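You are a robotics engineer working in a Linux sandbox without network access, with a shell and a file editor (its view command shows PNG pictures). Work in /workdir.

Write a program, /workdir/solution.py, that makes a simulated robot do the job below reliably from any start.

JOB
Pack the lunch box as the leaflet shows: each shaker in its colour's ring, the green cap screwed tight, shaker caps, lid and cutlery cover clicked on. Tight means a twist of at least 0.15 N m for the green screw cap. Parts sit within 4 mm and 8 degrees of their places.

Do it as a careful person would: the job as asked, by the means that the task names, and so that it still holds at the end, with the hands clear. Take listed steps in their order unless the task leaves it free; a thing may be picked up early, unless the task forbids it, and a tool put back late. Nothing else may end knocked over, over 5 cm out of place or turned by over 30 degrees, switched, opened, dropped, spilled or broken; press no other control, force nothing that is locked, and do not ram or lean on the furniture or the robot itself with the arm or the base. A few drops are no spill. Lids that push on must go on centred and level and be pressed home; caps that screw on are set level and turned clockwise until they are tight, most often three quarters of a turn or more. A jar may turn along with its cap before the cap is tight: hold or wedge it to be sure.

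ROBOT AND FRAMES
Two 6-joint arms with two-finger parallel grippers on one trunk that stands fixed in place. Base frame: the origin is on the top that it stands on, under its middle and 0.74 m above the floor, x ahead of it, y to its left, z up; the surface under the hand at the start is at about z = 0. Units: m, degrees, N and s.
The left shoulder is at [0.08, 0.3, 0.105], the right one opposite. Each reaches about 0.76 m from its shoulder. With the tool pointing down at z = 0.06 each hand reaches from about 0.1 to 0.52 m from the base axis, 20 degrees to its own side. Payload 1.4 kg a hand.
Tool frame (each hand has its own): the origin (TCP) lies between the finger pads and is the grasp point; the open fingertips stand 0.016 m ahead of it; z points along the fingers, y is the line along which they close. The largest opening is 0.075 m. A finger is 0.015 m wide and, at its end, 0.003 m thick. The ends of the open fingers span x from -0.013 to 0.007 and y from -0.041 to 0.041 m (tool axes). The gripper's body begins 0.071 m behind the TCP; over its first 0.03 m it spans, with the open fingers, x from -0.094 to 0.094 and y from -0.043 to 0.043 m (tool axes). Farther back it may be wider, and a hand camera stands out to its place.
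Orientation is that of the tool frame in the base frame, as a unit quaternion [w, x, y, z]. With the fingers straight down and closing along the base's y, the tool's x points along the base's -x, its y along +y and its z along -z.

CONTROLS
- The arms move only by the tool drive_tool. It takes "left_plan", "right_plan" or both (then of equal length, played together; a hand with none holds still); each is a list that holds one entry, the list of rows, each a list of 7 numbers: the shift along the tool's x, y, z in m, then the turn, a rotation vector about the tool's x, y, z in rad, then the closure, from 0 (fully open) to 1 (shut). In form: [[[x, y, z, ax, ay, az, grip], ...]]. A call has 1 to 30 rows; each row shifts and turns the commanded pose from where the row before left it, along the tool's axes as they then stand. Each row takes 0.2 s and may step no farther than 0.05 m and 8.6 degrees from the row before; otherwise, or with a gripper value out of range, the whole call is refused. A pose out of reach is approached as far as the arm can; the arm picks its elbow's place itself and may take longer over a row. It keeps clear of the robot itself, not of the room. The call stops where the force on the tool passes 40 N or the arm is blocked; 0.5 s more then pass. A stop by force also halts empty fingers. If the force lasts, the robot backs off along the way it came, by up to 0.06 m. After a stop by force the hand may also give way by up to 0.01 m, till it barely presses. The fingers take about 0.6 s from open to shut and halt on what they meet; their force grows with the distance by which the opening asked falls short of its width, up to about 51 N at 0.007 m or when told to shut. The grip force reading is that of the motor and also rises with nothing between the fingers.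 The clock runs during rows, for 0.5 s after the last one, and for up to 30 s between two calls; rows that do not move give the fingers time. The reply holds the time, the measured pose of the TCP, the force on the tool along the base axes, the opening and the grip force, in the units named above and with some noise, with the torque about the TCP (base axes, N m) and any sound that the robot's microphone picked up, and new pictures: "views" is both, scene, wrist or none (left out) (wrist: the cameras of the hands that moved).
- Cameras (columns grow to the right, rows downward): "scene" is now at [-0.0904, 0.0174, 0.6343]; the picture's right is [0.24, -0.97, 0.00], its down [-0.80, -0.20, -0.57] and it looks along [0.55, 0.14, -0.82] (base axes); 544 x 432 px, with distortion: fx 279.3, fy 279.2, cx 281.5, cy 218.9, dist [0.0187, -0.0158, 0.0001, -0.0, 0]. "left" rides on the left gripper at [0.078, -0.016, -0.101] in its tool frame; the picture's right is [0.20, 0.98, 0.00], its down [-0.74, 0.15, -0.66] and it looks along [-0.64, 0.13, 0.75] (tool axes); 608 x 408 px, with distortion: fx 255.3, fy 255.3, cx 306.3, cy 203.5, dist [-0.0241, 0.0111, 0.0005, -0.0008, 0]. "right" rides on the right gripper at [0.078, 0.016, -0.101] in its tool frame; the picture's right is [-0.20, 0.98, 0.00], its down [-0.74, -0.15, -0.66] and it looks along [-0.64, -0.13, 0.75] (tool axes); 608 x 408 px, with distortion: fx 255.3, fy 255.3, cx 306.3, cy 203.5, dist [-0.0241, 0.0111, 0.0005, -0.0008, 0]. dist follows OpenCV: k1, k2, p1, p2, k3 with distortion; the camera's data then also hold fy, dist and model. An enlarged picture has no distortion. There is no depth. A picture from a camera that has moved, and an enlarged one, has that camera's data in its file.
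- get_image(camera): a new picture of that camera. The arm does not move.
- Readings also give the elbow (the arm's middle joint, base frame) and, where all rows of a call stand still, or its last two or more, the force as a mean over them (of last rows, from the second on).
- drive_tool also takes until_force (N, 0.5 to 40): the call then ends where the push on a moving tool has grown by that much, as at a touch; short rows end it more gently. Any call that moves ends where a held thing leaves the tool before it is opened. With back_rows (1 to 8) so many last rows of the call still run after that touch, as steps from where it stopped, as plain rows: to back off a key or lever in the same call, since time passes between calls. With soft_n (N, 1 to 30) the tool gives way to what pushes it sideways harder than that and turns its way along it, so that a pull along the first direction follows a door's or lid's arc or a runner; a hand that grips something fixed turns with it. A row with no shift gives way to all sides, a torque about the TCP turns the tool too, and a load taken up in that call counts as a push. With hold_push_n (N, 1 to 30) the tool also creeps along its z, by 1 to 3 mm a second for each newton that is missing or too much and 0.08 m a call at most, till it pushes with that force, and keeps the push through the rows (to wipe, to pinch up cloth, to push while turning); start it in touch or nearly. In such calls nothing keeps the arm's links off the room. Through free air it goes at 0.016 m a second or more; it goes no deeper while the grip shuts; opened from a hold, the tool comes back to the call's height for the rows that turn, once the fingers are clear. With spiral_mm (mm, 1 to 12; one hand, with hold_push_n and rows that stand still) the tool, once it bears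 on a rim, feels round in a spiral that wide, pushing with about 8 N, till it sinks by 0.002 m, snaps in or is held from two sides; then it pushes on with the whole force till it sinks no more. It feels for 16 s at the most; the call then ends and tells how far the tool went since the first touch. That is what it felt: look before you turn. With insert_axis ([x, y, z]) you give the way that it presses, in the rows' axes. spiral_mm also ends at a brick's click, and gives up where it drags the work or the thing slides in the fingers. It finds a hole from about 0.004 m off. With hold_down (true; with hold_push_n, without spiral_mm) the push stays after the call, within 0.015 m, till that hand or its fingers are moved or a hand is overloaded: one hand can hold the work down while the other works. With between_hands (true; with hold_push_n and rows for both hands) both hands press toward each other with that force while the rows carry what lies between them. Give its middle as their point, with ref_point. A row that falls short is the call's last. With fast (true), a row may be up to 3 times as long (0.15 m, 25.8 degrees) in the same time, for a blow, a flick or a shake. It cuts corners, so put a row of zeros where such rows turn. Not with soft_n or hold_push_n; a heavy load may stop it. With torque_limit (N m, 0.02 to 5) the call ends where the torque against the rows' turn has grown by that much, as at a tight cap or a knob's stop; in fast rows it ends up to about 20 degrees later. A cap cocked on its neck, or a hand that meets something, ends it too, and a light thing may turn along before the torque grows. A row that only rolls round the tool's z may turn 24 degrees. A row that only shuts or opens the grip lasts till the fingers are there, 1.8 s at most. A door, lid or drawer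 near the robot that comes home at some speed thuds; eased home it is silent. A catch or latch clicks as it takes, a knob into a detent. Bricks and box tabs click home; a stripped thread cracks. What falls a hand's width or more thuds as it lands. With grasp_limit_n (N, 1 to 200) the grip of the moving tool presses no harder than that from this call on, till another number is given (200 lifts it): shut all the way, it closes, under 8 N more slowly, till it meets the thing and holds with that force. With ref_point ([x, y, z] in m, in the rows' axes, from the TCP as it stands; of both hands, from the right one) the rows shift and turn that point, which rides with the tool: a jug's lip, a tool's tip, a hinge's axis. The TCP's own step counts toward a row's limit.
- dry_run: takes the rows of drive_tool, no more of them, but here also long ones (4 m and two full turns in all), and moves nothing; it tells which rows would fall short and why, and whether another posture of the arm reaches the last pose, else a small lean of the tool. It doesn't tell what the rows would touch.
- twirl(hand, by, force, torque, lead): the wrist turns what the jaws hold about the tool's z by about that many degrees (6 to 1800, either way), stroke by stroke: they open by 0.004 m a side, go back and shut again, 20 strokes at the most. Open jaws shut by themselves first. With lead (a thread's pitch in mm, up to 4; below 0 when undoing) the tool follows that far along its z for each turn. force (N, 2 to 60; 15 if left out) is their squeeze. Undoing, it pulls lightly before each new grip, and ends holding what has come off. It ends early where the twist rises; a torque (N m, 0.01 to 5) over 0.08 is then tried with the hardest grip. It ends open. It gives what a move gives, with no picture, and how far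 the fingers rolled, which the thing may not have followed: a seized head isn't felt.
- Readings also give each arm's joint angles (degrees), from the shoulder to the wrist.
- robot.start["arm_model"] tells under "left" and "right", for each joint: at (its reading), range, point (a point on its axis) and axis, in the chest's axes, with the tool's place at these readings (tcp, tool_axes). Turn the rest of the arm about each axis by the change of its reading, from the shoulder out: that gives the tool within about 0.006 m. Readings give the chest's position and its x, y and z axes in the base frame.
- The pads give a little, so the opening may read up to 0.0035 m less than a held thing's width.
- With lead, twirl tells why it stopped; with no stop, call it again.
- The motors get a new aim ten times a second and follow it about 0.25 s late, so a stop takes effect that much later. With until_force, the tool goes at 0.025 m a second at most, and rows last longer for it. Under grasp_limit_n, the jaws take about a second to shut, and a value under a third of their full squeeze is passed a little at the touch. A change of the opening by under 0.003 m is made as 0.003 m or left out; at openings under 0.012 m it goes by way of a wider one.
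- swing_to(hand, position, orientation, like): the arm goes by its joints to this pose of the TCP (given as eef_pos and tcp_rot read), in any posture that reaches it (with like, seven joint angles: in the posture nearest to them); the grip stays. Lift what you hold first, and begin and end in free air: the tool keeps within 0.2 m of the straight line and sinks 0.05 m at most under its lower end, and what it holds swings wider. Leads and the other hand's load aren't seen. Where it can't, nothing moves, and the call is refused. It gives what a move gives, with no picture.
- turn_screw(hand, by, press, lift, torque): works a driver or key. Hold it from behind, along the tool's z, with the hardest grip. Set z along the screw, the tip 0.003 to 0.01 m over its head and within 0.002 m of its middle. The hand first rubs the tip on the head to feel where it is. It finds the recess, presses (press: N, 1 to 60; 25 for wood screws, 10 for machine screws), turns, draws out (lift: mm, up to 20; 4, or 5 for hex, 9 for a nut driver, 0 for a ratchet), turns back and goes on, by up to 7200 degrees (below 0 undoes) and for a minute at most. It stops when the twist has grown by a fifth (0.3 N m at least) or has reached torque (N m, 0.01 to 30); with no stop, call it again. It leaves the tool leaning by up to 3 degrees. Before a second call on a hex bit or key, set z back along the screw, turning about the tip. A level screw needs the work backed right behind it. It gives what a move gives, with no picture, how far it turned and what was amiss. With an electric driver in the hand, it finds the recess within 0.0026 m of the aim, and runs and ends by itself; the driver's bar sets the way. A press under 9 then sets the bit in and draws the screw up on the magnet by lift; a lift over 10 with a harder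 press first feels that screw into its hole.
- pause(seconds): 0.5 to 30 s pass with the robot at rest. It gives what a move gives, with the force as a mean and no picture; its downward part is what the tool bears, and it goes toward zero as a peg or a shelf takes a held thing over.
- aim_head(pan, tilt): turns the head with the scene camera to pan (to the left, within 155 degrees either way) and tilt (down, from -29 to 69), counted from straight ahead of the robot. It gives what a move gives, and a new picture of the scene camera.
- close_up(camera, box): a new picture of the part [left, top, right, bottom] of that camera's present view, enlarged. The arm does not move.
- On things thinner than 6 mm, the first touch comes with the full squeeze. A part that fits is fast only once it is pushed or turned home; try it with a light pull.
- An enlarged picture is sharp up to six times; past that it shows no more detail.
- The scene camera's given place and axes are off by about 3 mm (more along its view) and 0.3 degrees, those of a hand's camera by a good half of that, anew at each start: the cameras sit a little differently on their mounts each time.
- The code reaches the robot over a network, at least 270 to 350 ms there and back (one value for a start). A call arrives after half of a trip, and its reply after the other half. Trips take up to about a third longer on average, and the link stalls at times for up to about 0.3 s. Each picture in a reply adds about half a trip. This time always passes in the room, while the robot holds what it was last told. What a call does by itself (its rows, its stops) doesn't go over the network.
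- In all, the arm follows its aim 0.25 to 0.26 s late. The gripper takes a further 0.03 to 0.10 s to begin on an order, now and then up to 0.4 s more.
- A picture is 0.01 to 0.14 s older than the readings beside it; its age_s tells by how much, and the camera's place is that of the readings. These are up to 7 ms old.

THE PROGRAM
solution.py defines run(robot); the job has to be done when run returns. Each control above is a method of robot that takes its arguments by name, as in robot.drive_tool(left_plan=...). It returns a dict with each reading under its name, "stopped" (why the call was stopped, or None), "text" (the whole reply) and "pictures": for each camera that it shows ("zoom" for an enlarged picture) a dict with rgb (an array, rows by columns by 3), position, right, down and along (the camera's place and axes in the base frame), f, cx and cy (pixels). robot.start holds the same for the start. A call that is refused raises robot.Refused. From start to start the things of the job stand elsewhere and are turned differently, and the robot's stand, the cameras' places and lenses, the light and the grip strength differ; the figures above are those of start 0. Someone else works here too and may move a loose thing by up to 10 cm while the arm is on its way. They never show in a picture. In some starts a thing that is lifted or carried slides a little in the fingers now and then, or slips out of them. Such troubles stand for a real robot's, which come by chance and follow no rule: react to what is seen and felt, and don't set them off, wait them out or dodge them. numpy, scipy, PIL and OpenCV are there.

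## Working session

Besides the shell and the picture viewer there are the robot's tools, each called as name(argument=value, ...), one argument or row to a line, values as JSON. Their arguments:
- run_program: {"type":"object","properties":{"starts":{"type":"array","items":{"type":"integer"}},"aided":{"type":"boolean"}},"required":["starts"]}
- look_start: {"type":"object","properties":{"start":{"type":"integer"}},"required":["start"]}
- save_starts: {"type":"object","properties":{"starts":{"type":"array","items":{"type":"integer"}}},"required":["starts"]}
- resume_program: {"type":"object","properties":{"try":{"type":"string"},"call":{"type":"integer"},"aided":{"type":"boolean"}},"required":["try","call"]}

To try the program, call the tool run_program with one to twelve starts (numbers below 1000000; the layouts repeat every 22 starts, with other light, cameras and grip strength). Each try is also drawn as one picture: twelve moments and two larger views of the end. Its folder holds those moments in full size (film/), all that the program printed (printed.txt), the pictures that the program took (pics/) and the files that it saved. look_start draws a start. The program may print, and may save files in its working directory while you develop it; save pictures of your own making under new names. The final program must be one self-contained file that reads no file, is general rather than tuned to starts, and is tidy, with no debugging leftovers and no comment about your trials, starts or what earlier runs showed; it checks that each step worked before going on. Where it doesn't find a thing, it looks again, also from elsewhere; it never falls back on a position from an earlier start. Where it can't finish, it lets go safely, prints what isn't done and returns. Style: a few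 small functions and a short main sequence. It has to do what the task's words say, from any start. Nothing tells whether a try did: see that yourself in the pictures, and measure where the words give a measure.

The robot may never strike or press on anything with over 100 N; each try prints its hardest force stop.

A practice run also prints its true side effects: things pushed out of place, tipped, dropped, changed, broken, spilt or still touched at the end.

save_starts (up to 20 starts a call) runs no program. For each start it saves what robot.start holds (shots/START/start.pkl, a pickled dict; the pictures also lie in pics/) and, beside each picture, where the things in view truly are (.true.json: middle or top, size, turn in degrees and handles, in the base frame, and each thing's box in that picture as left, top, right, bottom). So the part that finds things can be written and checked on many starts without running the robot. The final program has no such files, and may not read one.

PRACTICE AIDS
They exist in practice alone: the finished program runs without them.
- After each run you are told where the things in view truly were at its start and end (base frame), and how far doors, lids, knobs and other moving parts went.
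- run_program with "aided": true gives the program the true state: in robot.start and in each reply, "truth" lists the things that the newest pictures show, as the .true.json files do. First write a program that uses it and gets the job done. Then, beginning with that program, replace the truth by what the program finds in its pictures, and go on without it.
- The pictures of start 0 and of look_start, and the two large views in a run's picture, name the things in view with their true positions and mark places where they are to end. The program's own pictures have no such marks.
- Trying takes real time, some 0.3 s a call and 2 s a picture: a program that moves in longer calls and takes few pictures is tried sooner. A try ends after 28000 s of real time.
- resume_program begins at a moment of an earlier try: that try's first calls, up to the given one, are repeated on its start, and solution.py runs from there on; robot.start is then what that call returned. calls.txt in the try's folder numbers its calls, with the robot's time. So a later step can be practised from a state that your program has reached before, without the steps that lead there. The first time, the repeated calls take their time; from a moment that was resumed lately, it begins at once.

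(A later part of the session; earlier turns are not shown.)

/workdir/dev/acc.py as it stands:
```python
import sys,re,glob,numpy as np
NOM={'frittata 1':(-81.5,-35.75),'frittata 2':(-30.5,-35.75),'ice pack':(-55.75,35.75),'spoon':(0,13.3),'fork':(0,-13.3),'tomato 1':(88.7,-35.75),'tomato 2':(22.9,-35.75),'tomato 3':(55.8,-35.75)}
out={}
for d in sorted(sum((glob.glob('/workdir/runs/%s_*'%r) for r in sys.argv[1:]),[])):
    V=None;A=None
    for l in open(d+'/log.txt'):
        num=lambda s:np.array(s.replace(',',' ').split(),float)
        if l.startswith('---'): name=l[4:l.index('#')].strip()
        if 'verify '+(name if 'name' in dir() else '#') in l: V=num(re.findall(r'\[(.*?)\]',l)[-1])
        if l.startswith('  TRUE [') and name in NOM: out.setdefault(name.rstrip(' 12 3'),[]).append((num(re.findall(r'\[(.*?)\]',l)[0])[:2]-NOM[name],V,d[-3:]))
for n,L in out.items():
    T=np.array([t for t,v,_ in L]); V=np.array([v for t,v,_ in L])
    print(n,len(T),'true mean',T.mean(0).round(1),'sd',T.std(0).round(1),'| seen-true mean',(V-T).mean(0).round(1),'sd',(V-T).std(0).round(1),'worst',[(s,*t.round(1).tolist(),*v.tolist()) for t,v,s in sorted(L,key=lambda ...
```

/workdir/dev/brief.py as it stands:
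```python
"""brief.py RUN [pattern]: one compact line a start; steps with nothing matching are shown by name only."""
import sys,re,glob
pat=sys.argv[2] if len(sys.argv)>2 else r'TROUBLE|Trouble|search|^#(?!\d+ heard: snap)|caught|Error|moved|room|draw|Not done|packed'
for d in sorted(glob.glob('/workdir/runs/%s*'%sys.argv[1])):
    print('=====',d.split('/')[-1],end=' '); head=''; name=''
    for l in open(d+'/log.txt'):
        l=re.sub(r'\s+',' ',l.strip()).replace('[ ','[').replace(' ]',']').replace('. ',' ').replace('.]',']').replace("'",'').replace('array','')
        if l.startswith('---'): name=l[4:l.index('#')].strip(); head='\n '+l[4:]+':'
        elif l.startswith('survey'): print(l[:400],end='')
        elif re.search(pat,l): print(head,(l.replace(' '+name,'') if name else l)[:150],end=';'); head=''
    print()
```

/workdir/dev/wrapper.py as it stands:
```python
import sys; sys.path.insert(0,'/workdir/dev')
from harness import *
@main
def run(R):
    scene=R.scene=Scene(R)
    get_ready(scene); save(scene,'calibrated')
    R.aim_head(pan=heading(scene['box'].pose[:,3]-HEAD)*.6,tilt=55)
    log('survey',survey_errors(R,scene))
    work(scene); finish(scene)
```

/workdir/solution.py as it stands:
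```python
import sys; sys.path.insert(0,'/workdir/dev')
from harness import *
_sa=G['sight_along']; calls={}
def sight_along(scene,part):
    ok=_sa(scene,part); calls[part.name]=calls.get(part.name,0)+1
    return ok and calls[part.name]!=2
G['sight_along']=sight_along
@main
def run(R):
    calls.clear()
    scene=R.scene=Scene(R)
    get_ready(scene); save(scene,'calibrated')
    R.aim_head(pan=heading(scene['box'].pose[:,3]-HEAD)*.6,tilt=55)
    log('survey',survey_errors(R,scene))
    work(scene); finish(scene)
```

run_program(
  starts=[130,152,174,196,65,109,131,153,47,91,56,78],
  aided=true,
)

```text
start 130: the program ran to its end; ended at 2333 s after 1079 calls; force stops 0; side effects: none; picture: runs/047_start130/film.png
truly, at the start (base frame, m): lunch box middle [0.253, 0.581, 0.021], turned -160.0 degrees; long divider middle [0.485, 0.44, 0.024], turned -94.0 degrees; short divider middle [0.441, 0.443, 0.024], turned -94.0 degrees; ice pack middle [0.291, 0.218, 0.018], turned 177.0 degrees; frittata square middle [0.569, 0.203, 0.015], turned -160.0 degrees; frittata square middle [0.157, 0.219, 0.015], turned -65.0 degrees; orange tomato middle [0.329, 0.375, 0.012], turned -101.0 degrees; orange tomato middle [0.509, 0.138, 0.018], turned 83.0 degrees; orange tomato middle [0.398, 0.05, 0.012], turned -51.0 degrees; dressing pot middle [0.288, 0.093, 0.022], turned 121.0 degrees; salt shaker middle [0.096, 0.421, 0.022], turned -27.0 degrees; pepper shaker middle [0.384, 0.326, 0.022], turned -154.0 degrees; travel fork middle [0.426, 0.695, 0.016], turned -97.0 degrees; travel spoon middle [0.479, 0.689, 0.016], turned -97.0 degrees; green screw cap middle [0.564, 0.089, 0.008], turned 98.0 degrees; white shaker cap middle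 [0.163, 0.442, 0.006], turned 108.0 degrees
truly, at the end (base frame, m): lunch box middle [0.232, 0.548, 0.021], turned -171.0 degrees; travel fork middle [0.234, 0.561, 0.063], turned -171.0 degrees; travel spoon middle [0.237, 0.534, 0.063], turned -171.0 degrees; lunch box lid middle [0.232, 0.548, 0.054], turned 9.0 degrees; cutlery cover middle [0.232, 0.548, 0.077], turned 9.0 degrees
calls 1079 t 2332.4 cpu 67 MB 360

start 152: the program ran to its end; ended at 2384 s after 1138 calls; force stops 0; side effects: none; picture: runs/047_start152/film.png
truly, at the start (base frame, m): lunch box middle [0.253, 0.581, 0.021], turned -160.0 degrees; long divider middle [0.485, 0.44, 0.024], turned -94.0 degrees; short divider middle [0.441, 0.443, 0.024], turned -94.0 degrees; ice pack middle [0.291, 0.218, 0.018], turned 177.0 degrees; frittata square middle [0.569, 0.203, 0.015], turned -160.0 degrees; frittata square middle [0.157, 0.219, 0.015], turned -65.0 degrees; orange tomato middle [0.329, 0.375, 0.012], turned -101.0 degrees; orange tomato middle [0.509, 0.138, 0.018], turned 83.0 degrees; orange tomato middle [0.398, 0.05, 0.012], turned -51.0 degrees; dressing pot middle [0.288, 0.093, 0.022], turned 121.0 degrees; salt shaker middle [0.096, 0.421, 0.022], turned -27.0 degrees; pepper shaker middle [0.384, 0.326, 0.022], turned -154.0 degrees; travel fork middle [0.426, 0.695, 0.016], turned -97.0 degrees; travel spoon middle [0.479, 0.689, 0.016], turned -97.0 degrees; green screw cap middle [0.564, 0.089, 0.008], turned 98.0 degrees; white shaker cap middle [0.163, 0.442, 0.006], turned 108.0 degrees
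truly, at the end (base frame, m): lunch box middle [0.238, 0.556, 0.021], turned -171.0 degrees; travel fork middle [0.235, 0.569, 0.063], turned -171.0 degrees; travel spoon middle [0.241, 0.542, 0.063], turned -171.0 degrees; lunch box lid middle [0.238, 0.556, 0.054], turned -171.0 degrees; cutlery cover middle [0.238, 0.556, 0.077], turned 9.0 degrees
calls 1138 t 2383.5 cpu 67 MB 319

start 174: the program ran to its end; ended at 2021 s after 997 calls; force stops 0; side effects: none; picture: runs/047_start174/film.png
truly, at the start (base frame, m): lunch box middle [0.253, 0.581, 0.021], turned -160.0 degrees; long divider middle [0.485, 0.44, 0.024], turned -94.0 degrees; short divider middle [0.441, 0.443, 0.024], turned -94.0 degrees; ice pack middle [0.291, 0.218, 0.018], turned 177.0 degrees; frittata square middle [0.569, 0.203, 0.015], turned -160.0 degrees; frittata square middle [0.157, 0.219, 0.015], turned -65.0 degrees; orange tomato middle [0.329, 0.375, 0.012], turned -101.0 degrees; orange tomato middle [0.509, 0.138, 0.018], turned 83.0 degrees; orange tomato middle [0.398, 0.05, 0.012], turned -51.0 degrees; dressing pot middle [0.288, 0.093, 0.022], turned 121.0 degrees; salt shaker middle [0.096, 0.421, 0.022], turned -27.0 degrees; pepper shaker middle [0.384, 0.326, 0.022], turned -154.0 degrees; travel fork middle [0.426, 0.695, 0.016], turned -97.0 degrees; travel spoon middle [0.479, 0.689, 0.016], turned -97.0 degrees; green screw cap middle [0.564, 0.089, 0.008], turned 98.0 degrees; white shaker cap middle [0.163, 0.442, 0.006], turned 108.0 degrees
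truly, at the end (base frame, m): lunch box middle [0.232, 0.558, 0.021], turned -180.0 degrees; travel fork middle [0.234, 0.572, 0.063], turned -180.0 degrees; travel spoon middle [0.236, 0.546, 0.063], turned -180.0 degrees; lunch box lid middle [0.232, 0.558, 0.054], turned 0.0 degrees; cutlery cover middle [0.492, 0.896, 0.011], turned 17.0 degrees
calls 997 t 2021.0 cpu 58 MB 317

start 196: the program ran to its end; ended at 2263 s after 1090 calls; force stops 1, the hardest at 40 N; side effects: none; picture: runs/047_start196/film.png
truly, at the start (base frame, m): lunch box middle [0.253, 0.581, 0.021], turned -160.0 degrees; long divider middle [0.485, 0.44, 0.024], turned -94.0 degrees; short divider middle [0.441, 0.443, 0.024], turned -94.0 degrees; ice pack middle [0.291, 0.218, 0.018], turned 177.0 degrees; frittata square middle [0.569, 0.203, 0.015], turned -160.0 degrees; frittata square middle [0.157, 0.219, 0.015], turned -65.0 degrees; orange tomato middle [0.329, 0.375, 0.012], turned -101.0 degrees; orange tomato middle [0.509, 0.138, 0.018], turned 83.0 degrees; orange tomato middle [0.398, 0.05, 0.012], turned -51.0 degrees; dressing pot middle [0.288, 0.093, 0.022], turned 121.0 degrees; salt shaker middle [0.096, 0.421, 0.022], turned -27.0 degrees; pepper shaker middle [0.384, 0.326, 0.022], turned -154.0 degrees; travel fork middle [0.426, 0.695, 0.016], turned -97.0 degrees; travel spoon middle [0.479, 0.689, 0.016], turned -97.0 degrees; green screw cap middle [0.564, 0.089, 0.008], turned 98.0 degrees; white shaker cap middle [0.163, 0.442, 0.006], turned 108.0 degrees
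truly, at the end (base frame, m): lunch box middle [0.246, 0.548, 0.021], turned -178.0 degrees; travel fork middle [0.248, 0.56, 0.063], turned -178.0 degrees; travel spoon middle [0.251, 0.534, 0.063], turned -179.0 degrees; lunch box lid middle [0.246, 0.548, 0.054], turned -178.0 degrees; cutlery cover middle [0.246, 0.548, 0.077], turned 3.0 degrees
calls 1090 t 2263.1 cpu 69 MB 395

start 65: the program ran to its end; ended at 2282 s after 1022 calls; force stops 0; side effects: none; picture: runs/047_start65/film.png
truly, at the start (base frame, m): lunch box middle [0.305, 0.381, 0.021], turned -93.0 degrees; long divider middle [0.475, 0.369, 0.024], turned -86.0 degrees; short divider middle [0.432, 0.366, 0.024], turned -86.0 degrees; ice pack middle [0.152, 0.161, 0.018], turned 49.0 degrees; frittata square middle [0.241, 0.104, 0.015], turned -106.0 degrees; frittata square middle [0.406, 0.194, 0.021], turned 110.0 degrees; orange tomato middle [0.297, 0.097, 0.012], turned 109.0 degrees; orange tomato middle [0.323, 0.039, 0.012], turned -83.0 degrees; orange tomato middle [0.573, 0.091, 0.012], turned -64.0 degrees; dressing pot middle [0.111, 0.417, 0.022], turned 144.0 degrees; salt shaker middle [0.309, 0.176, 0.022], turned -22.0 degrees; pepper shaker middle [0.084, 0.046, 0.022], turned -99.0 degrees; travel fork middle [0.435, 0.576, 0.016], turned -89.0 degrees; travel spoon middle [0.488, 0.577, 0.016], turned -89.0 degrees; green screw cap middle [0.258, -0.008, 0.008], turned 0.0 degrees; white shaker cap middle [0.518, -0.057, 0.006], turned -59.0 degrees
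truly, at the end (base frame, m): lunch box middle [0.305, 0.378, 0.021], turned -93.0 degrees; travel fork middle [0.293, 0.378, 0.063], turned -93.0 degrees; travel spoon middle [0.319, 0.379, 0.063], turned -93.0 degrees; lunch box lid middle [0.305, 0.378, 0.054], turned 87.0 degrees; cutlery cover middle [0.305, 0.378, 0.077], turned 87.0 degrees; tomato dish middle [0.24, -0.765, 0.005], turned -90.0 degrees; frittata wedge middle [0.272, -0.28, 0.025], turned 0.0 degrees; cutlery rest middle [0.461, 0.579, 0.006], turned -89.0 degrees
calls 1022 t 2281.7 cpu 63 MB 506

start 109: the program ran to its end; ended at 2083 s after 955 calls; force stops 0; side effects: none; picture: runs/047_start109/film.png
truly, at the start (base frame, m): lunch box middle [0.305, 0.381, 0.021], turned -93.0 degrees; long divider middle [0.475, 0.369, 0.024], turned -86.0 degrees; short divider middle [0.432, 0.366, 0.024], turned -86.0 degrees; ice pack middle [0.152, 0.161, 0.018], turned 49.0 degrees; frittata square middle [0.241, 0.104, 0.015], turned -106.0 degrees; frittata square middle [0.406, 0.194, 0.021], turned 110.0 degrees; orange tomato middle [0.297, 0.097, 0.012], turned 109.0 degrees; orange tomato middle [0.323, 0.039, 0.012], turned -83.0 degrees; orange tomato middle [0.573, 0.091, 0.012], turned -64.0 degrees; dressing pot middle [0.111, 0.417, 0.022], turned 144.0 degrees; salt shaker middle [0.309, 0.176, 0.022], turned -22.0 degrees; pepper shaker middle [0.084, 0.046, 0.022], turned -99.0 degrees; travel fork middle [0.435, 0.576, 0.016], turned -89.0 degrees; travel spoon middle [0.488, 0.577, 0.016], turned -89.0 degrees; green screw cap middle [0.258, -0.008, 0.008], turned 0.0 degrees; white shaker cap middle [0.518, -0.057, 0.006], turned -59.0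 degrees
truly, at the end (base frame, m): lunch box middle [0.304, 0.377, 0.021], turned -93.0 degrees; travel fork middle [0.292, 0.377, 0.063], turned -93.0 degrees; travel spoon middle [0.318, 0.376, 0.063], turned -93.0 degrees; lunch box lid middle [0.304, 0.377, 0.054], turned 87.0 degrees; cutlery cover middle [0.304, 0.377, 0.077], turned 87.0 degrees; tomato dish middle [0.24, -0.765, 0.005], turned -90.0 degrees; serving platter middle [0.365, -0.49, 0.008], turned -90.0 degrees; frittata wedge middle [0.272, -0.28, 0.025], turned 0.0 degrees; cutlery rest middle [0.461, 0.579, 0.006], turned -89.0 degrees
calls 955 t 2083.1 cpu 60 MB 515

start 131: the program ran to its end; ended at 2251 s after 992 calls; force stops 0; side effects: none; picture: runs/047_start131/film.png
truly, at the start (base frame, m): lunch box middle [0.305, 0.381, 0.021], turned -93.0 degrees; long divider middle [0.475, 0.369, 0.024], turned -86.0 degrees; short divider middle [0.432, 0.366, 0.024], turned -86.0 degrees; ice pack middle [0.152, 0.161, 0.018], turned 49.0 degrees; frittata square middle [0.241, 0.104, 0.015], turned -106.0 degrees; frittata square middle [0.406, 0.194, 0.021], turned 110.0 degrees; orange tomato middle [0.297, 0.097, 0.012], turned 109.0 degrees; orange tomato middle [0.323, 0.039, 0.012], turned -83.0 degrees; orange tomato middle [0.573, 0.091, 0.012], turned -64.0 degrees; dressing pot middle [0.111, 0.417, 0.022], turned 144.0 degrees; salt shaker middle [0.309, 0.176, 0.022], turned -22.0 degrees; pepper shaker middle [0.084, 0.046, 0.022], turned -99.0 degrees; travel fork middle [0.435, 0.576, 0.016], turned -89.0 degrees; travel spoon middle [0.488, 0.577, 0.016], turned -89.0 degrees; green screw cap middle [0.258, -0.008, 0.008], turned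 0.0 degrees; white shaker cap middle [0.518, -0.057, 0.006], turned -59.0 degrees
truly, at the end (base frame, m): lunch box middle [0.302, 0.378, 0.021], turned -93.0 degrees; travel fork middle [0.288, 0.378, 0.063], turned -93.0 degrees; travel spoon middle [0.314, 0.378, 0.063], turned -93.0 degrees; lunch box lid middle [0.302, 0.378, 0.054], turned 87.0 degrees; cutlery cover middle [0.302, 0.378, 0.077], turned 86.0 degrees; tomato dish middle [0.24, -0.765, 0.005], turned -90.0 degrees; serving platter middle [0.365, -0.49, 0.008], turned -90.0 degrees; frittata wedge middle [0.272, -0.28, 0.025], turned 0.0 degrees; cutlery rest middle [0.461, 0.579, 0.006], turned -89.0 degrees
calls 992 t 2251.3 cpu 65 MB 513

start 153: the program ran to its end; ended at 2194 s after 1031 calls; force stops 0; side effects: none; picture: runs/047_start153/film.png
truly, at the start (base frame, m): lunch box middle [0.305, 0.381, 0.021], turned -93.0 degrees; long divider middle [0.475, 0.369, 0.024], turned -86.0 degrees; short divider middle [0.432, 0.366, 0.024], turned -86.0 degrees; ice pack middle [0.152, 0.161, 0.018], turned 49.0 degrees; frittata square middle [0.241, 0.104, 0.015], turned -106.0 degrees; frittata square middle [0.406, 0.194, 0.021], turned 110.0 degrees; orange tomato middle [0.297, 0.097, 0.012], turned 109.0 degrees; orange tomato middle [0.323, 0.039, 0.012], turned -83.0 degrees; orange tomato middle [0.573, 0.091, 0.012], turned -64.0 degrees; dressing pot middle [0.111, 0.417, 0.022], turned 144.0 degrees; salt shaker middle [0.309, 0.176, 0.022], turned -22.0 degrees; pepper shaker middle [0.084, 0.046, 0.022], turned -99.0 degrees; travel fork middle [0.435, 0.576, 0.016], turned -89.0 degrees; travel spoon middle [0.488, 0.577, 0.016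], turned -89.0 degrees; green screw cap middle [0.258, -0.008, 0.008], turned 0.0 degrees; white shaker cap middle [0.518, -0.057, 0.006], turned -59.0 degrees
truly, at the end (base frame, m): lunch box middle [0.299, 0.372, 0.021], turned -93.0 degrees; travel fork middle [0.288, 0.372, 0.063], turned -94.0 degrees; travel spoon middle [0.313, 0.373, 0.063], turned -93.0 degrees; lunch box lid middle [0.299, 0.372, 0.054], turned 87.0 degrees; cutlery cover middle [0.299, 0.372, 0.077], turned 87.0 degrees; tomato dish middle [0.24, -0.765, 0.005], turned -90.0 degrees; serving platter middle [0.365, -0.49, 0.008], turned -90.0 degrees; frittata wedge middle [0.272, -0.28, 0.025], turned 0.0 degrees; cutlery rest middle [0.461, 0.579, 0.006], turned -89.0 degrees
calls 1031 t 2194.1 cpu 62 MB 511

start 47: the program ran to its end; ended at 1839 s after 896 calls; force stops 0; side effects: none; picture: runs/047_start47/film.png
truly, at the start (base frame, m): lunch box middle [0.219, 0.464, 0.021], turned -167.0 degrees; long divider middle [0.471, 0.482, 0.024], turned -107.0 degrees; short divider middle [0.428, 0.495, 0.024], turned -107.0 degrees; ice pack middle [0.284, 0.17, 0.018], turned -4.0 degrees; frittata square middle [0.312, 0.263, 0.015], turned -162.0 degrees; frittata square middle [0.408, 0.111, 0.015], turned 111.0 degrees; orange tomato middle [0.62, 0.237, 0.012], turned 167.0 degrees; orange tomato middle [0.394, 0.047, 0.012], turned 168.0 degrees; orange tomato middle [0.26, 0.099, 0.012], turned -144.0 degrees; dressing pot middle [0.171, 0.191, 0.022], turned 12.0 degrees; salt shaker middle [0.337, 0.332, 0.022], turned -86.0 degrees; pepper shaker middle [0.593, 0.096, 0.022], turned -176.0 degrees; travel fork middle [0.44,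 0.699, 0.016], turned -74.0 degrees; travel spoon middle [0.491, 0.714, 0.016], turned -74.0 degrees; green screw cap middle [0.165, 0.274, 0.008], turned 176.0 degrees; white shaker cap middle [0.193, 0.044, 0.006], turned 159.0 degrees
truly, at the end (base frame, m): lunch box middle [0.22, 0.472, 0.021], turned 164.0 degrees; travel fork middle [0.224, 0.484, 0.063], turned 164.0 degrees; travel spoon middle [0.216, 0.458, 0.063], turned 164.0 degrees; lunch box lid middle [0.22, 0.472, 0.054], turned -16.0 degrees; cutlery cover middle [0.22, 0.472, 0.077], turned 164.0 degrees; tomato dish middle [0.24, -0.665, 0.005], turned -90.0 degrees; serving platter middle [0.365, -0.39, 0.008], turned -90.0 degrees
calls 896 t 1839.1 cpu 54 MB 275

start 91: the program ran to its end; ended at 1922 s after 893 calls; force stops 0; side effects: none; picture: runs/047_start91/film.png
truly, at the start (base frame, m): lunch box middle [0.219, 0.464, 0.021], turned -167.0 degrees; long divider middle [0.471, 0.482, 0.024], turned -107.0 degrees; short divider middle [0.428, 0.495, 0.024], turned -107.0 degrees; ice pack middle [0.284, 0.17, 0.018], turned -4.0 degrees; frittata square middle [0.312, 0.263, 0.015], turned -162.0 degrees; frittata square middle [0.408, 0.111, 0.015], turned 111.0 degrees; orange tomato middle [0.62, 0.237, 0.012], turned 167.0 degrees; orange tomato middle [0.394, 0.047, 0.012], turned 168.0 degrees; orange tomato middle [0.26, 0.099, 0.012], turned -144.0 degrees; dressing pot middle [0.171, 0.191, 0.022], turned 12.0 degrees; salt shaker middle [0.337, 0.332, 0.022], turned -86.0 degrees; pepper shaker middle [0.593, 0.096, 0.022], turned -176.0 degrees; travel fork middle [0.44, 0.699, 0.016], turned -74.0 degrees; travel spoon middle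 [0.491, 0.714, 0.016], turned -74.0 degrees; green screw cap middle [0.165, 0.274, 0.008], turned 176.0 degrees; white shaker cap middle [0.193, 0.044, 0.006], turned 159.0 degrees
truly, at the end (base frame, m): lunch box middle [0.209, 0.481, 0.021], turned 164.0 degrees; travel fork middle [0.21, 0.493, 0.063], turned 163.0 degrees; travel spoon middle [0.205, 0.469, 0.063], turned 164.0 degrees; lunch box lid middle [0.209, 0.481, 0.054], turned -16.0 degrees; cutlery cover middle [0.209, 0.481, 0.077], turned 164.0 degrees; tomato dish middle [0.24, -0.665, 0.005], turned -90.0 degrees; serving platter middle [0.365, -0.39, 0.008], turned -90.0 degrees
calls 893 t 1921.8 cpu 53 MB 270

start 56: the program ran to its end; ended at 1843 s after 863 calls; force stops 0; side effects: none; picture: runs/047_start56/film.png
truly, at the start (base frame, m): lunch box middle [0.242, 0.378, 0.021], turned -9.0 degrees; long divider middle [0.485, 0.383, 0.024], turned -99.0 degrees; short divider middle [0.442, 0.39, 0.024], turned -99.0 degrees; ice pack middle [0.217, -0.005, 0.018], turned -33.0 degrees; frittata square middle [0.221, 0.226, 0.015], turned -58.0 degrees; frittata square middle [0.356, 0.072, 0.019], turned -67.0 degrees; orange tomato middle [0.364, -0.004, 0.012], turned -135.0 degrees; orange tomato middle [0.612, 0.098, 0.012], turned 14.0 degrees; orange tomato middle [0.493, 0.15, 0.018], turned 133.0 degrees; dressing pot middle [0.364, 0.237, 0.022], turned 143.0 degrees; salt shaker middle [0.158, 0.138, 0.022], turned 127.0 degrees; pepper shaker middle [0.278, 0.117, 0.022], turned -14.0 degrees; travel fork middle [0.438, 0.587, 0.016], turned -73.0 degrees; travel spoon middle [0.489, 0.602, 0.016], turned -73.0 degrees; green screw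 cap middle [0.521, -0.003, 0.008], turned -158.0 degrees; white shaker cap middle [0.432, 0.273, 0.006], turned -43.0 degrees
truly, at the end (base frame, m): lunch box middle [0.25, 0.407, 0.021], turned -49.0 degrees; travel fork middle [0.24, 0.397, 0.063], turned -49.0 degrees; travel spoon middle [0.26, 0.414, 0.063], turned -49.0 degrees; lunch box lid middle [0.25, 0.407, 0.054], turned -49.0 degrees; cutlery cover middle [0.25, 0.407, 0.077], turned 131.0 degrees; tomato dish middle [0.24, -0.765, 0.005], turned -90.0 degrees; serving platter middle [0.365, -0.49, 0.008], turned -90.0 degrees; frittata wedge middle [0.272, -0.28, 0.025], turned 0.0 degrees
calls 863 t 1842.8 cpu 50 MB 296

start 78: the program ran to its end; ended at 1903 s after 932 calls; force stops 1, the hardest at 40 N; side effects: none; picture: runs/047_start78/film.png
truly, at the start (base frame, m): lunch box middle [0.242, 0.378, 0.021], turned -9.0 degrees; long divider middle [0.485, 0.383, 0.024], turned -99.0 degrees; short divider middle [0.442, 0.39, 0.024], turned -99.0 degrees; ice pack middle [0.217, -0.005, 0.018], turned -33.0 degrees; frittata square middle [0.221, 0.226, 0.015], turned -58.0 degrees; frittata square middle [0.356, 0.072, 0.019], turned -67.0 degrees; orange tomato middle [0.364, -0.004, 0.012], turned -135.0 degrees; orange tomato middle [0.612, 0.098, 0.012], turned 14.0 degrees; orange tomato middle [0.493, 0.15, 0.018], turned 133.0 degrees; dressing pot middle [0.364, 0.237, 0.022], turned 143.0 degrees; salt shaker middle [0.158, 0.138, 0.022], turned 127.0 degrees; pepper shaker middle [0.278, 0.117, 0.022], turned -14.0 degrees; travel fork middle [0.438, 0.587, 0.016], turned -73.0 degrees; travel spoon middle [0.489, 0.602, 0.016], turned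 -73.0 degrees; green screw cap middle [0.521, -0.003, 0.008], turned -158.0 degrees; white shaker cap middle [0.432, 0.273, 0.006], turned -43.0 degrees
truly, at the end (base frame, m): lunch box middle [0.263, 0.394, 0.021], turned -49.0 degrees; travel fork middle [0.254, 0.386, 0.063], turned -49.0 degrees; travel spoon middle [0.271, 0.404, 0.063], turned -49.0 degrees; lunch box lid middle [0.263, 0.394, 0.054], turned -49.0 degrees; cutlery cover middle [0.263, 0.394, 0.077], turned 131.0 degrees; tomato dish middle [0.24, -0.765, 0.005], turned -90.0 degrees; frittata wedge middle [0.272, -0.28, 0.025], turned 0.0 degrees
calls 932 t 1903.0 cpu 53 MB 299
```

```bash
cd /workdir; cp dev/wrapper.py solution.py; python3 dev/brief.py 047 | sed 's/; the commanded pose is now the measured one//g; s/stopped in row//g; s/survey (([^{]*//' | cut -c1-420; grep -h -A1 '  table' runs/047*/log.txt | grep table | tr -d '\n' | sed 's/  table//g'; echo; python3 dev/acc.py 047 | cut -c1-330
```

```text
===== 047_start109 {spoon: ([1., 5., -0., -0])})
 pepper shaker # 503: #528 STOP  3 (left hand): it sank and bears again, or is held from two sides; #528 the left tool went since the first touch: [-0.0004, 0.0011, -0.0081];
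 cover # 896: draw -3.8012970079705646 [-40 50 52 48 91 -94] [486 711 59] [-100 -45]; The lunch box is packed.;
===== 047_start130 {})
 long divider # 142: room [24 12 -0 -0 0 -10] [30 0] left 0;
 frittata 1 # 270: #275 left hand out of reach, approached as far as the arm can: row 6 (row 6: the arm would meet the robots body; short by 0.005 m and 1.0 degrees); Trouble: the left arm was stopped: out of reach;
 ice pack # 373: caught [-0.3 -0.1 5.3 0.1 0.1 0.1];
 black cap # 610: Trouble: the fingers missed the;
 black cap # 626: moved 0.0 [92.4 -16.8 1.1 -0 0 -0];
 lid # 787: draw -2.3211433825786862 [-82 25 86 42 90 -2] [140 739 75] [-55 -95]; moved 0.11 [13.1 12.8 0 -0.2 -0.2 -3];
 cover # 910: draw -1.7040927998261708 [-52 55 55 22 94 -88] [437 848 55] [-90 -64]; draw -3.4007746987708667 [-65 44 63 46 88 84] [352 782 58] [-86 -69]; #976 the left tool went since the first touch: [0.0059, 0.0022, -0.001]; caught [6.6 1.6 5.7 -0.5 -3 0.7]; #992 the left tool went since the first touch: [0.0034, 0.0007, -0.0001]; caught [3.1 2.4 5.4 1.2 -3.2 0.6]; caught [38.3 60.3 128.8 20.7 -24.9 2.3]; Trouble:
 cover # 1020: The lunch box is packed.;
===== 047_start131 {lid: ([1., -5., -0., -0]), pot: ([-26., 9., 0., 0]), tomato 2: ([244., 53., -1., 0])})
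 pot # 583: search 0.11 307 [23.6 -5.8 -0 0 0 0];
 cover # 936: draw -3.7945885372059545 [-40 51 51 49 91 -93] [481 707 59] [-100 -45]; The lunch box is packed.;
===== 047_start152 {})
 long divider # 131: room [24 12 -0 -0 0 -10] [30 0] left 0;
 frittata 1 # 256: #261 left hand out of reach, approached as far as the arm can: row 6 (row 6: the arm would meet the robots body; short by 0.007 m and 2.0 degrees); Trouble: the left arm was stopped: out of reach;
 frittata 1 # 262: caught [-0.1 -0.6 -0.1 -0.1 0.1 -0];
 ice pack # 371: caught [-0.8 -0.5 0.3 -0.1 0.4 -0];
 salt shaker # 540: #566 STOP  3 (left hand): it sank and bears again, or is held from two sides; #566 the left tool went since the first touch: [0.0, -0.0004, -0.0075];
 lid # 760: draw -2.403186442281537 [-81 25 86 42 91 -0] [125 746 75] [-52 -97]; moved 0.16 [15.2 13.3 0 -0.1 -0.2 -4.4];
 fork # 857: Trouble: the fingers missed the;
 cover # 908: draw -1.6030790141342897 [-52 55 55 22 94 -87] [422 857 55] [-88 -66]; draw -3.310044191415556 [-65 45 60 47 89 85] [339 791 59] [-84 -71]; #972 the left tool went since the first touch: [0.0059, 0.002, -0.0007]; caught [6.7 2 4.7 0.6 -3.6 0.4]; Trouble: the has slipped in the fingers;
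 cover # 979: #1040 the left tool went since the first touch: [-0.0019, -0.0019, 0.0005]; caught [-1.3 0.7 5.6 2.5 -4 1.3]; #1056 the left tool went since the first touch: [-0.0025, 0.0005, -0.0002]; caught [-1.3 1.9 4.9 -0.8 -4.4 0.9]; #1079 the left tool went since the first touch: [-0.006, -0.0021, 0.0003]; caught [-5.8 2.9 4.9 3.5 -4.6 0.6]; Trouble: the has slipped in the fingers;
 cover # 1086: The lunch box is packed.;
===== 047_start153 {tomato 2: ([249., 53., -3., 0]), spoon: ([-0., 7., -0., 1]), fork: ([-0., 6., -0., 0])})
 long divider # 199: caught [3.8 0.1 11.9 -0.2 -1.3 -0];
 pepper shaker # 574: #599 STOP  3 (left hand): it sank and bears again, or is held from two sides; #599 the left tool went since the first touch: [-0.0013, -0.0004, -0.0084];
 cover # 975: draw -3.788465328957182 [-40 51 51 48 91 -93] [483 721 59] [-100 -46]; The lunch box is packed.;
===== 047_start174 {})
 long divider # 130: room [24 12 -0 0 -0 -20] [32 0] left 0;
 frittata 1 # 256: #260 left hand out of reach, approached as far as the arm can: row 6 (row 6: the arm would meet the robots body; short by 0.006 m and 2.0 degrees); Trouble: the left arm was stopped: out of reach;
 lid # 734: draw -2.104471287084241 [-81 25 86 42 91 -1] [132 745 75] [-12 -74]; search 0.45 923 [2.1 12.5 -0 -0.2 -0.2 -0.2];
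 cover # 859: Trouble: the spoon does not sit right;
 spoon # 874: Trouble: the fingers missed the;
 spoon # 886: Trouble: the fingers missed the;
 spoon # 898: Trouble: the fingers missed the;
 spoon # 910: Trouble: the fingers missed the;
 spoon # 922: Trouble: the fingers missed the;
 spoon # 934: Trouble: the fingers missed the;
 spoon # 946: Trouble: the fingers missed the;
 spoon # 959: Trouble: the fingers missed the;
 spoon # 971: Trouble: the fingers missed the;
 spoon # 984: Trouble: the fingers missed the; Not done:, cover;
===== 047_start196 {})
 long divider # 156: room [12 24 -0 0 0 -20] [31 0] left 0;
 frittata 1 # 279: #283 left hand out of reach, approached as far as the arm can: row 6 (row 6: the arm would meet the robots body; short by 0.005 m and 2.0 degrees); Trouble: the left arm was stopped: out of reach;
 frittata 1 # 284: #288 left hand out of reach, approached as far as the arm can: row 6 (row 6: the arm would meet the robots body; short by 0.007 m and 7.0 degrees); Trouble: the left arm was stopped: out of reach;
 ice pack # 398: moved 0.01 [-11.3 98.5 -0.1 -0 0 0.8];
 salt shaker # 569: Trouble: the fingers missed the;
 lid # 798: draw -2.3786565739995513 [-81 25 86 42 91 -0] [128 745 75] [-53 -96]; moved 0.13 [14.8 14.4 0 -0.1 -0.1 -3.8];
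 spoon # 859: moved 0.01 [2.9 19 -0 -0 0 10.3]; Trouble: the left hand cannot get there with the;
 spoon # 862: search 0.56 225 [3.4 1.4 0 0 -0.1 2.6];
 cover # 930: draw -1.606729975195495 [-52 55 55 22 94 -87] [425 857 55] [-88 -66]; draw -3.3833957975767164 [-65 45 61 47 89 85] [342 789 60] [-84 -71]; #992 the left tool went since the first touch: [0.0029, 0.001, -0.0007]; caught [3.4 2.2 4.9 0.1 -3.3 1]; #1014 STOP  1 (left hand): the force on the tool passed its limit at 40 N (the readings are from after the stop); the commanded pose is ; #1017 the left tool we
 cover # 1030: The lunch box is packed.;
===== 047_start47 {})
 long divider # 86: room [-12 -12 -0 0 -0 -30] [53 0] left 0;
 cover # 848: The lunch box is packed.;
===== 047_start56 {tomato 2: ([1., 2., -4., 0])})
 long divider # 88: room [12 36 0 -0 0 -40] [77 0] left 0;
 spoon # 730: search 0.59 145 [-3.4 -0.7 -0 -0 0 1.9];
 cover # 820: The lunch box is packed.;
===== 047_start65 {lid: ([1., 7., 0., 0]), cover: ([1., 11., 0., 1]), pot: ([-5., 4., 0., 0]), spoon: ([2., 8., -0., 0]), fork: ([2., 8., -0., 0])})
 short divider # 251: caught [0.8 -1.1 39.4 -0 -3 -0.1];
 pepper shaker # 535: #561 STOP  3 (left hand): it sank and bears again, or is held from two sides; #561 the left tool went since the first touch: [-0.0002, 0.0013, -0.0086];
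 cover # 962: draw -3.7790544315860877 [-40 51 51 49 91 -94] [487 718 59] [-100 -45]; The lunch box is packed.;
===== 047_start78 {long divider: ([6., 5., 0., 1]), short divider: ([5., 4., -0., 1]), tomato 3: ([0., -1., -4., 0])})
 long divider # 86: room [24 24 0 -0 0 -40] [69 0] left 0;
 short divider # 158: #194 STOP  1 (left hand): the force on the tool passed its limit at 40 N (the readings are from after the stop); the commanded pose is n;
 frittata 2 # 248: caught [-0.6 1.2 0.2 0.1 -0.1 0.3];
 tomato 2 # 378: caught [-0.6 -0.6 40.1 0.5 0.6 0.1]; caught [-1.6 -1.2 40.4 0.3 0.8 0.1]; caught [-1.2 -0.8 40 0.5 0.5 0.1]; caught [-1.4 -0.4 39.7 0.4 0.7 0.2]; Trouble: the does not go into its place;
 pepper shaker # 504: #531 STOP  3 (left hand): it sank and bears again, or is held from two sides; #531 the left tool went since the first touch: [-0.0005, 0.0008, -0.008];
 green cap # 664: moved 0.02 [-51.8 18 0.2 -0 -0 -0];
 cover # 890: The lunch box is packed.;
===== 047_start91 {})
 long divider # 86: room [0 -24 -0 0 -0 -30] [54 0] left 0;
 pepper shaker # 427: #454 left hand out of reach, approached as far as the arm can: row 3 (row 3: joint 6 at its end (1 is at the shoulder); short by 0.0 m and 0.0 degrees; #454 the left tool went since the first touch: [-0.0003, 0.0003, -0.0001];
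 cover # 846: The lunch box is packed.;
 5.1 -1.6 -1.0 1.7 2.7 2.0 -0.7 -1.6 5.9 5.9 5.9 -1.0 -0.7 3.0 -0.0 3.2 0.2 0.9 -0.7 0.6 5.4 4.0 4.0 1.2 1.4 -2.5 1.1
frittata 24 true mean [0.5 0.1] sd [0.8 1.3] | seen-true mean [-0.2  0.2] sd [0.5 0.5] worst [('t78', 1.3, -2.5, 0.3, -1.5), ('t56', 0.5, -2.5, -0.0, -1.8), ('153', 1.6, 2.0, 1.7, 1.3), ('t78', 1.2, -1.8, 0.8, -0.9)]
ice pack 12 true mean [0.2 0.6] sd [0.4 1. ] | seen-true mean [0.2 0.1] sd [0.6 0.5] worst [('t56', -0.5, -1.5, -0.9, -1.0), ('130', 0.9, 1.2, 0.8, 1.0), ('t47', 0.4, 1.5, 0.7, 1.3), ('t91', 0.4, 1.5, -0.4, 0.7)]
tomato 36 true mean [ 0.2 -0.1] sd [0.6 0.8] | seen-true mean [-0.2  0.1] sd [0.6 0.5] worst [('153', -1.3, -2.2, -0.6, -1.5), ('t78', 0.3, -1.6, 0.4, -1.0), ('153', -0.6, -1.5, -0.1, -0.7), ('174', 1.3, 0.8, 0.2, 0.3)]
spoon 12 true mean [-1.4 -0.2] sd [1.7 1.1] | seen-true mean [0.2 0.4] sd [1.3 0.5] worst [('174', -5.0, -1.3, -4.2, -1.3), ('196', -3.8, 0.8, -3.3, 0.7), ('t78', -3.1, 0.0, -2.3, -0.1), ('131', -0.6, -2.3, -1.2, -1.2)]
fork 12 true mean [-0.4  0.5] sd [1.8 1.1] | seen-true mean [0.  0.1] sd [1.  0.6] worst [('130', -4.2, -0.2, -2.8, -0.1), ('174', -3.0, -1.7, -1.9, -1.1), ('196', -2.4, 1.4, -1.6, 1.0), ('t91', 2.3, 1.5, 1.3, 1.5)]
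```

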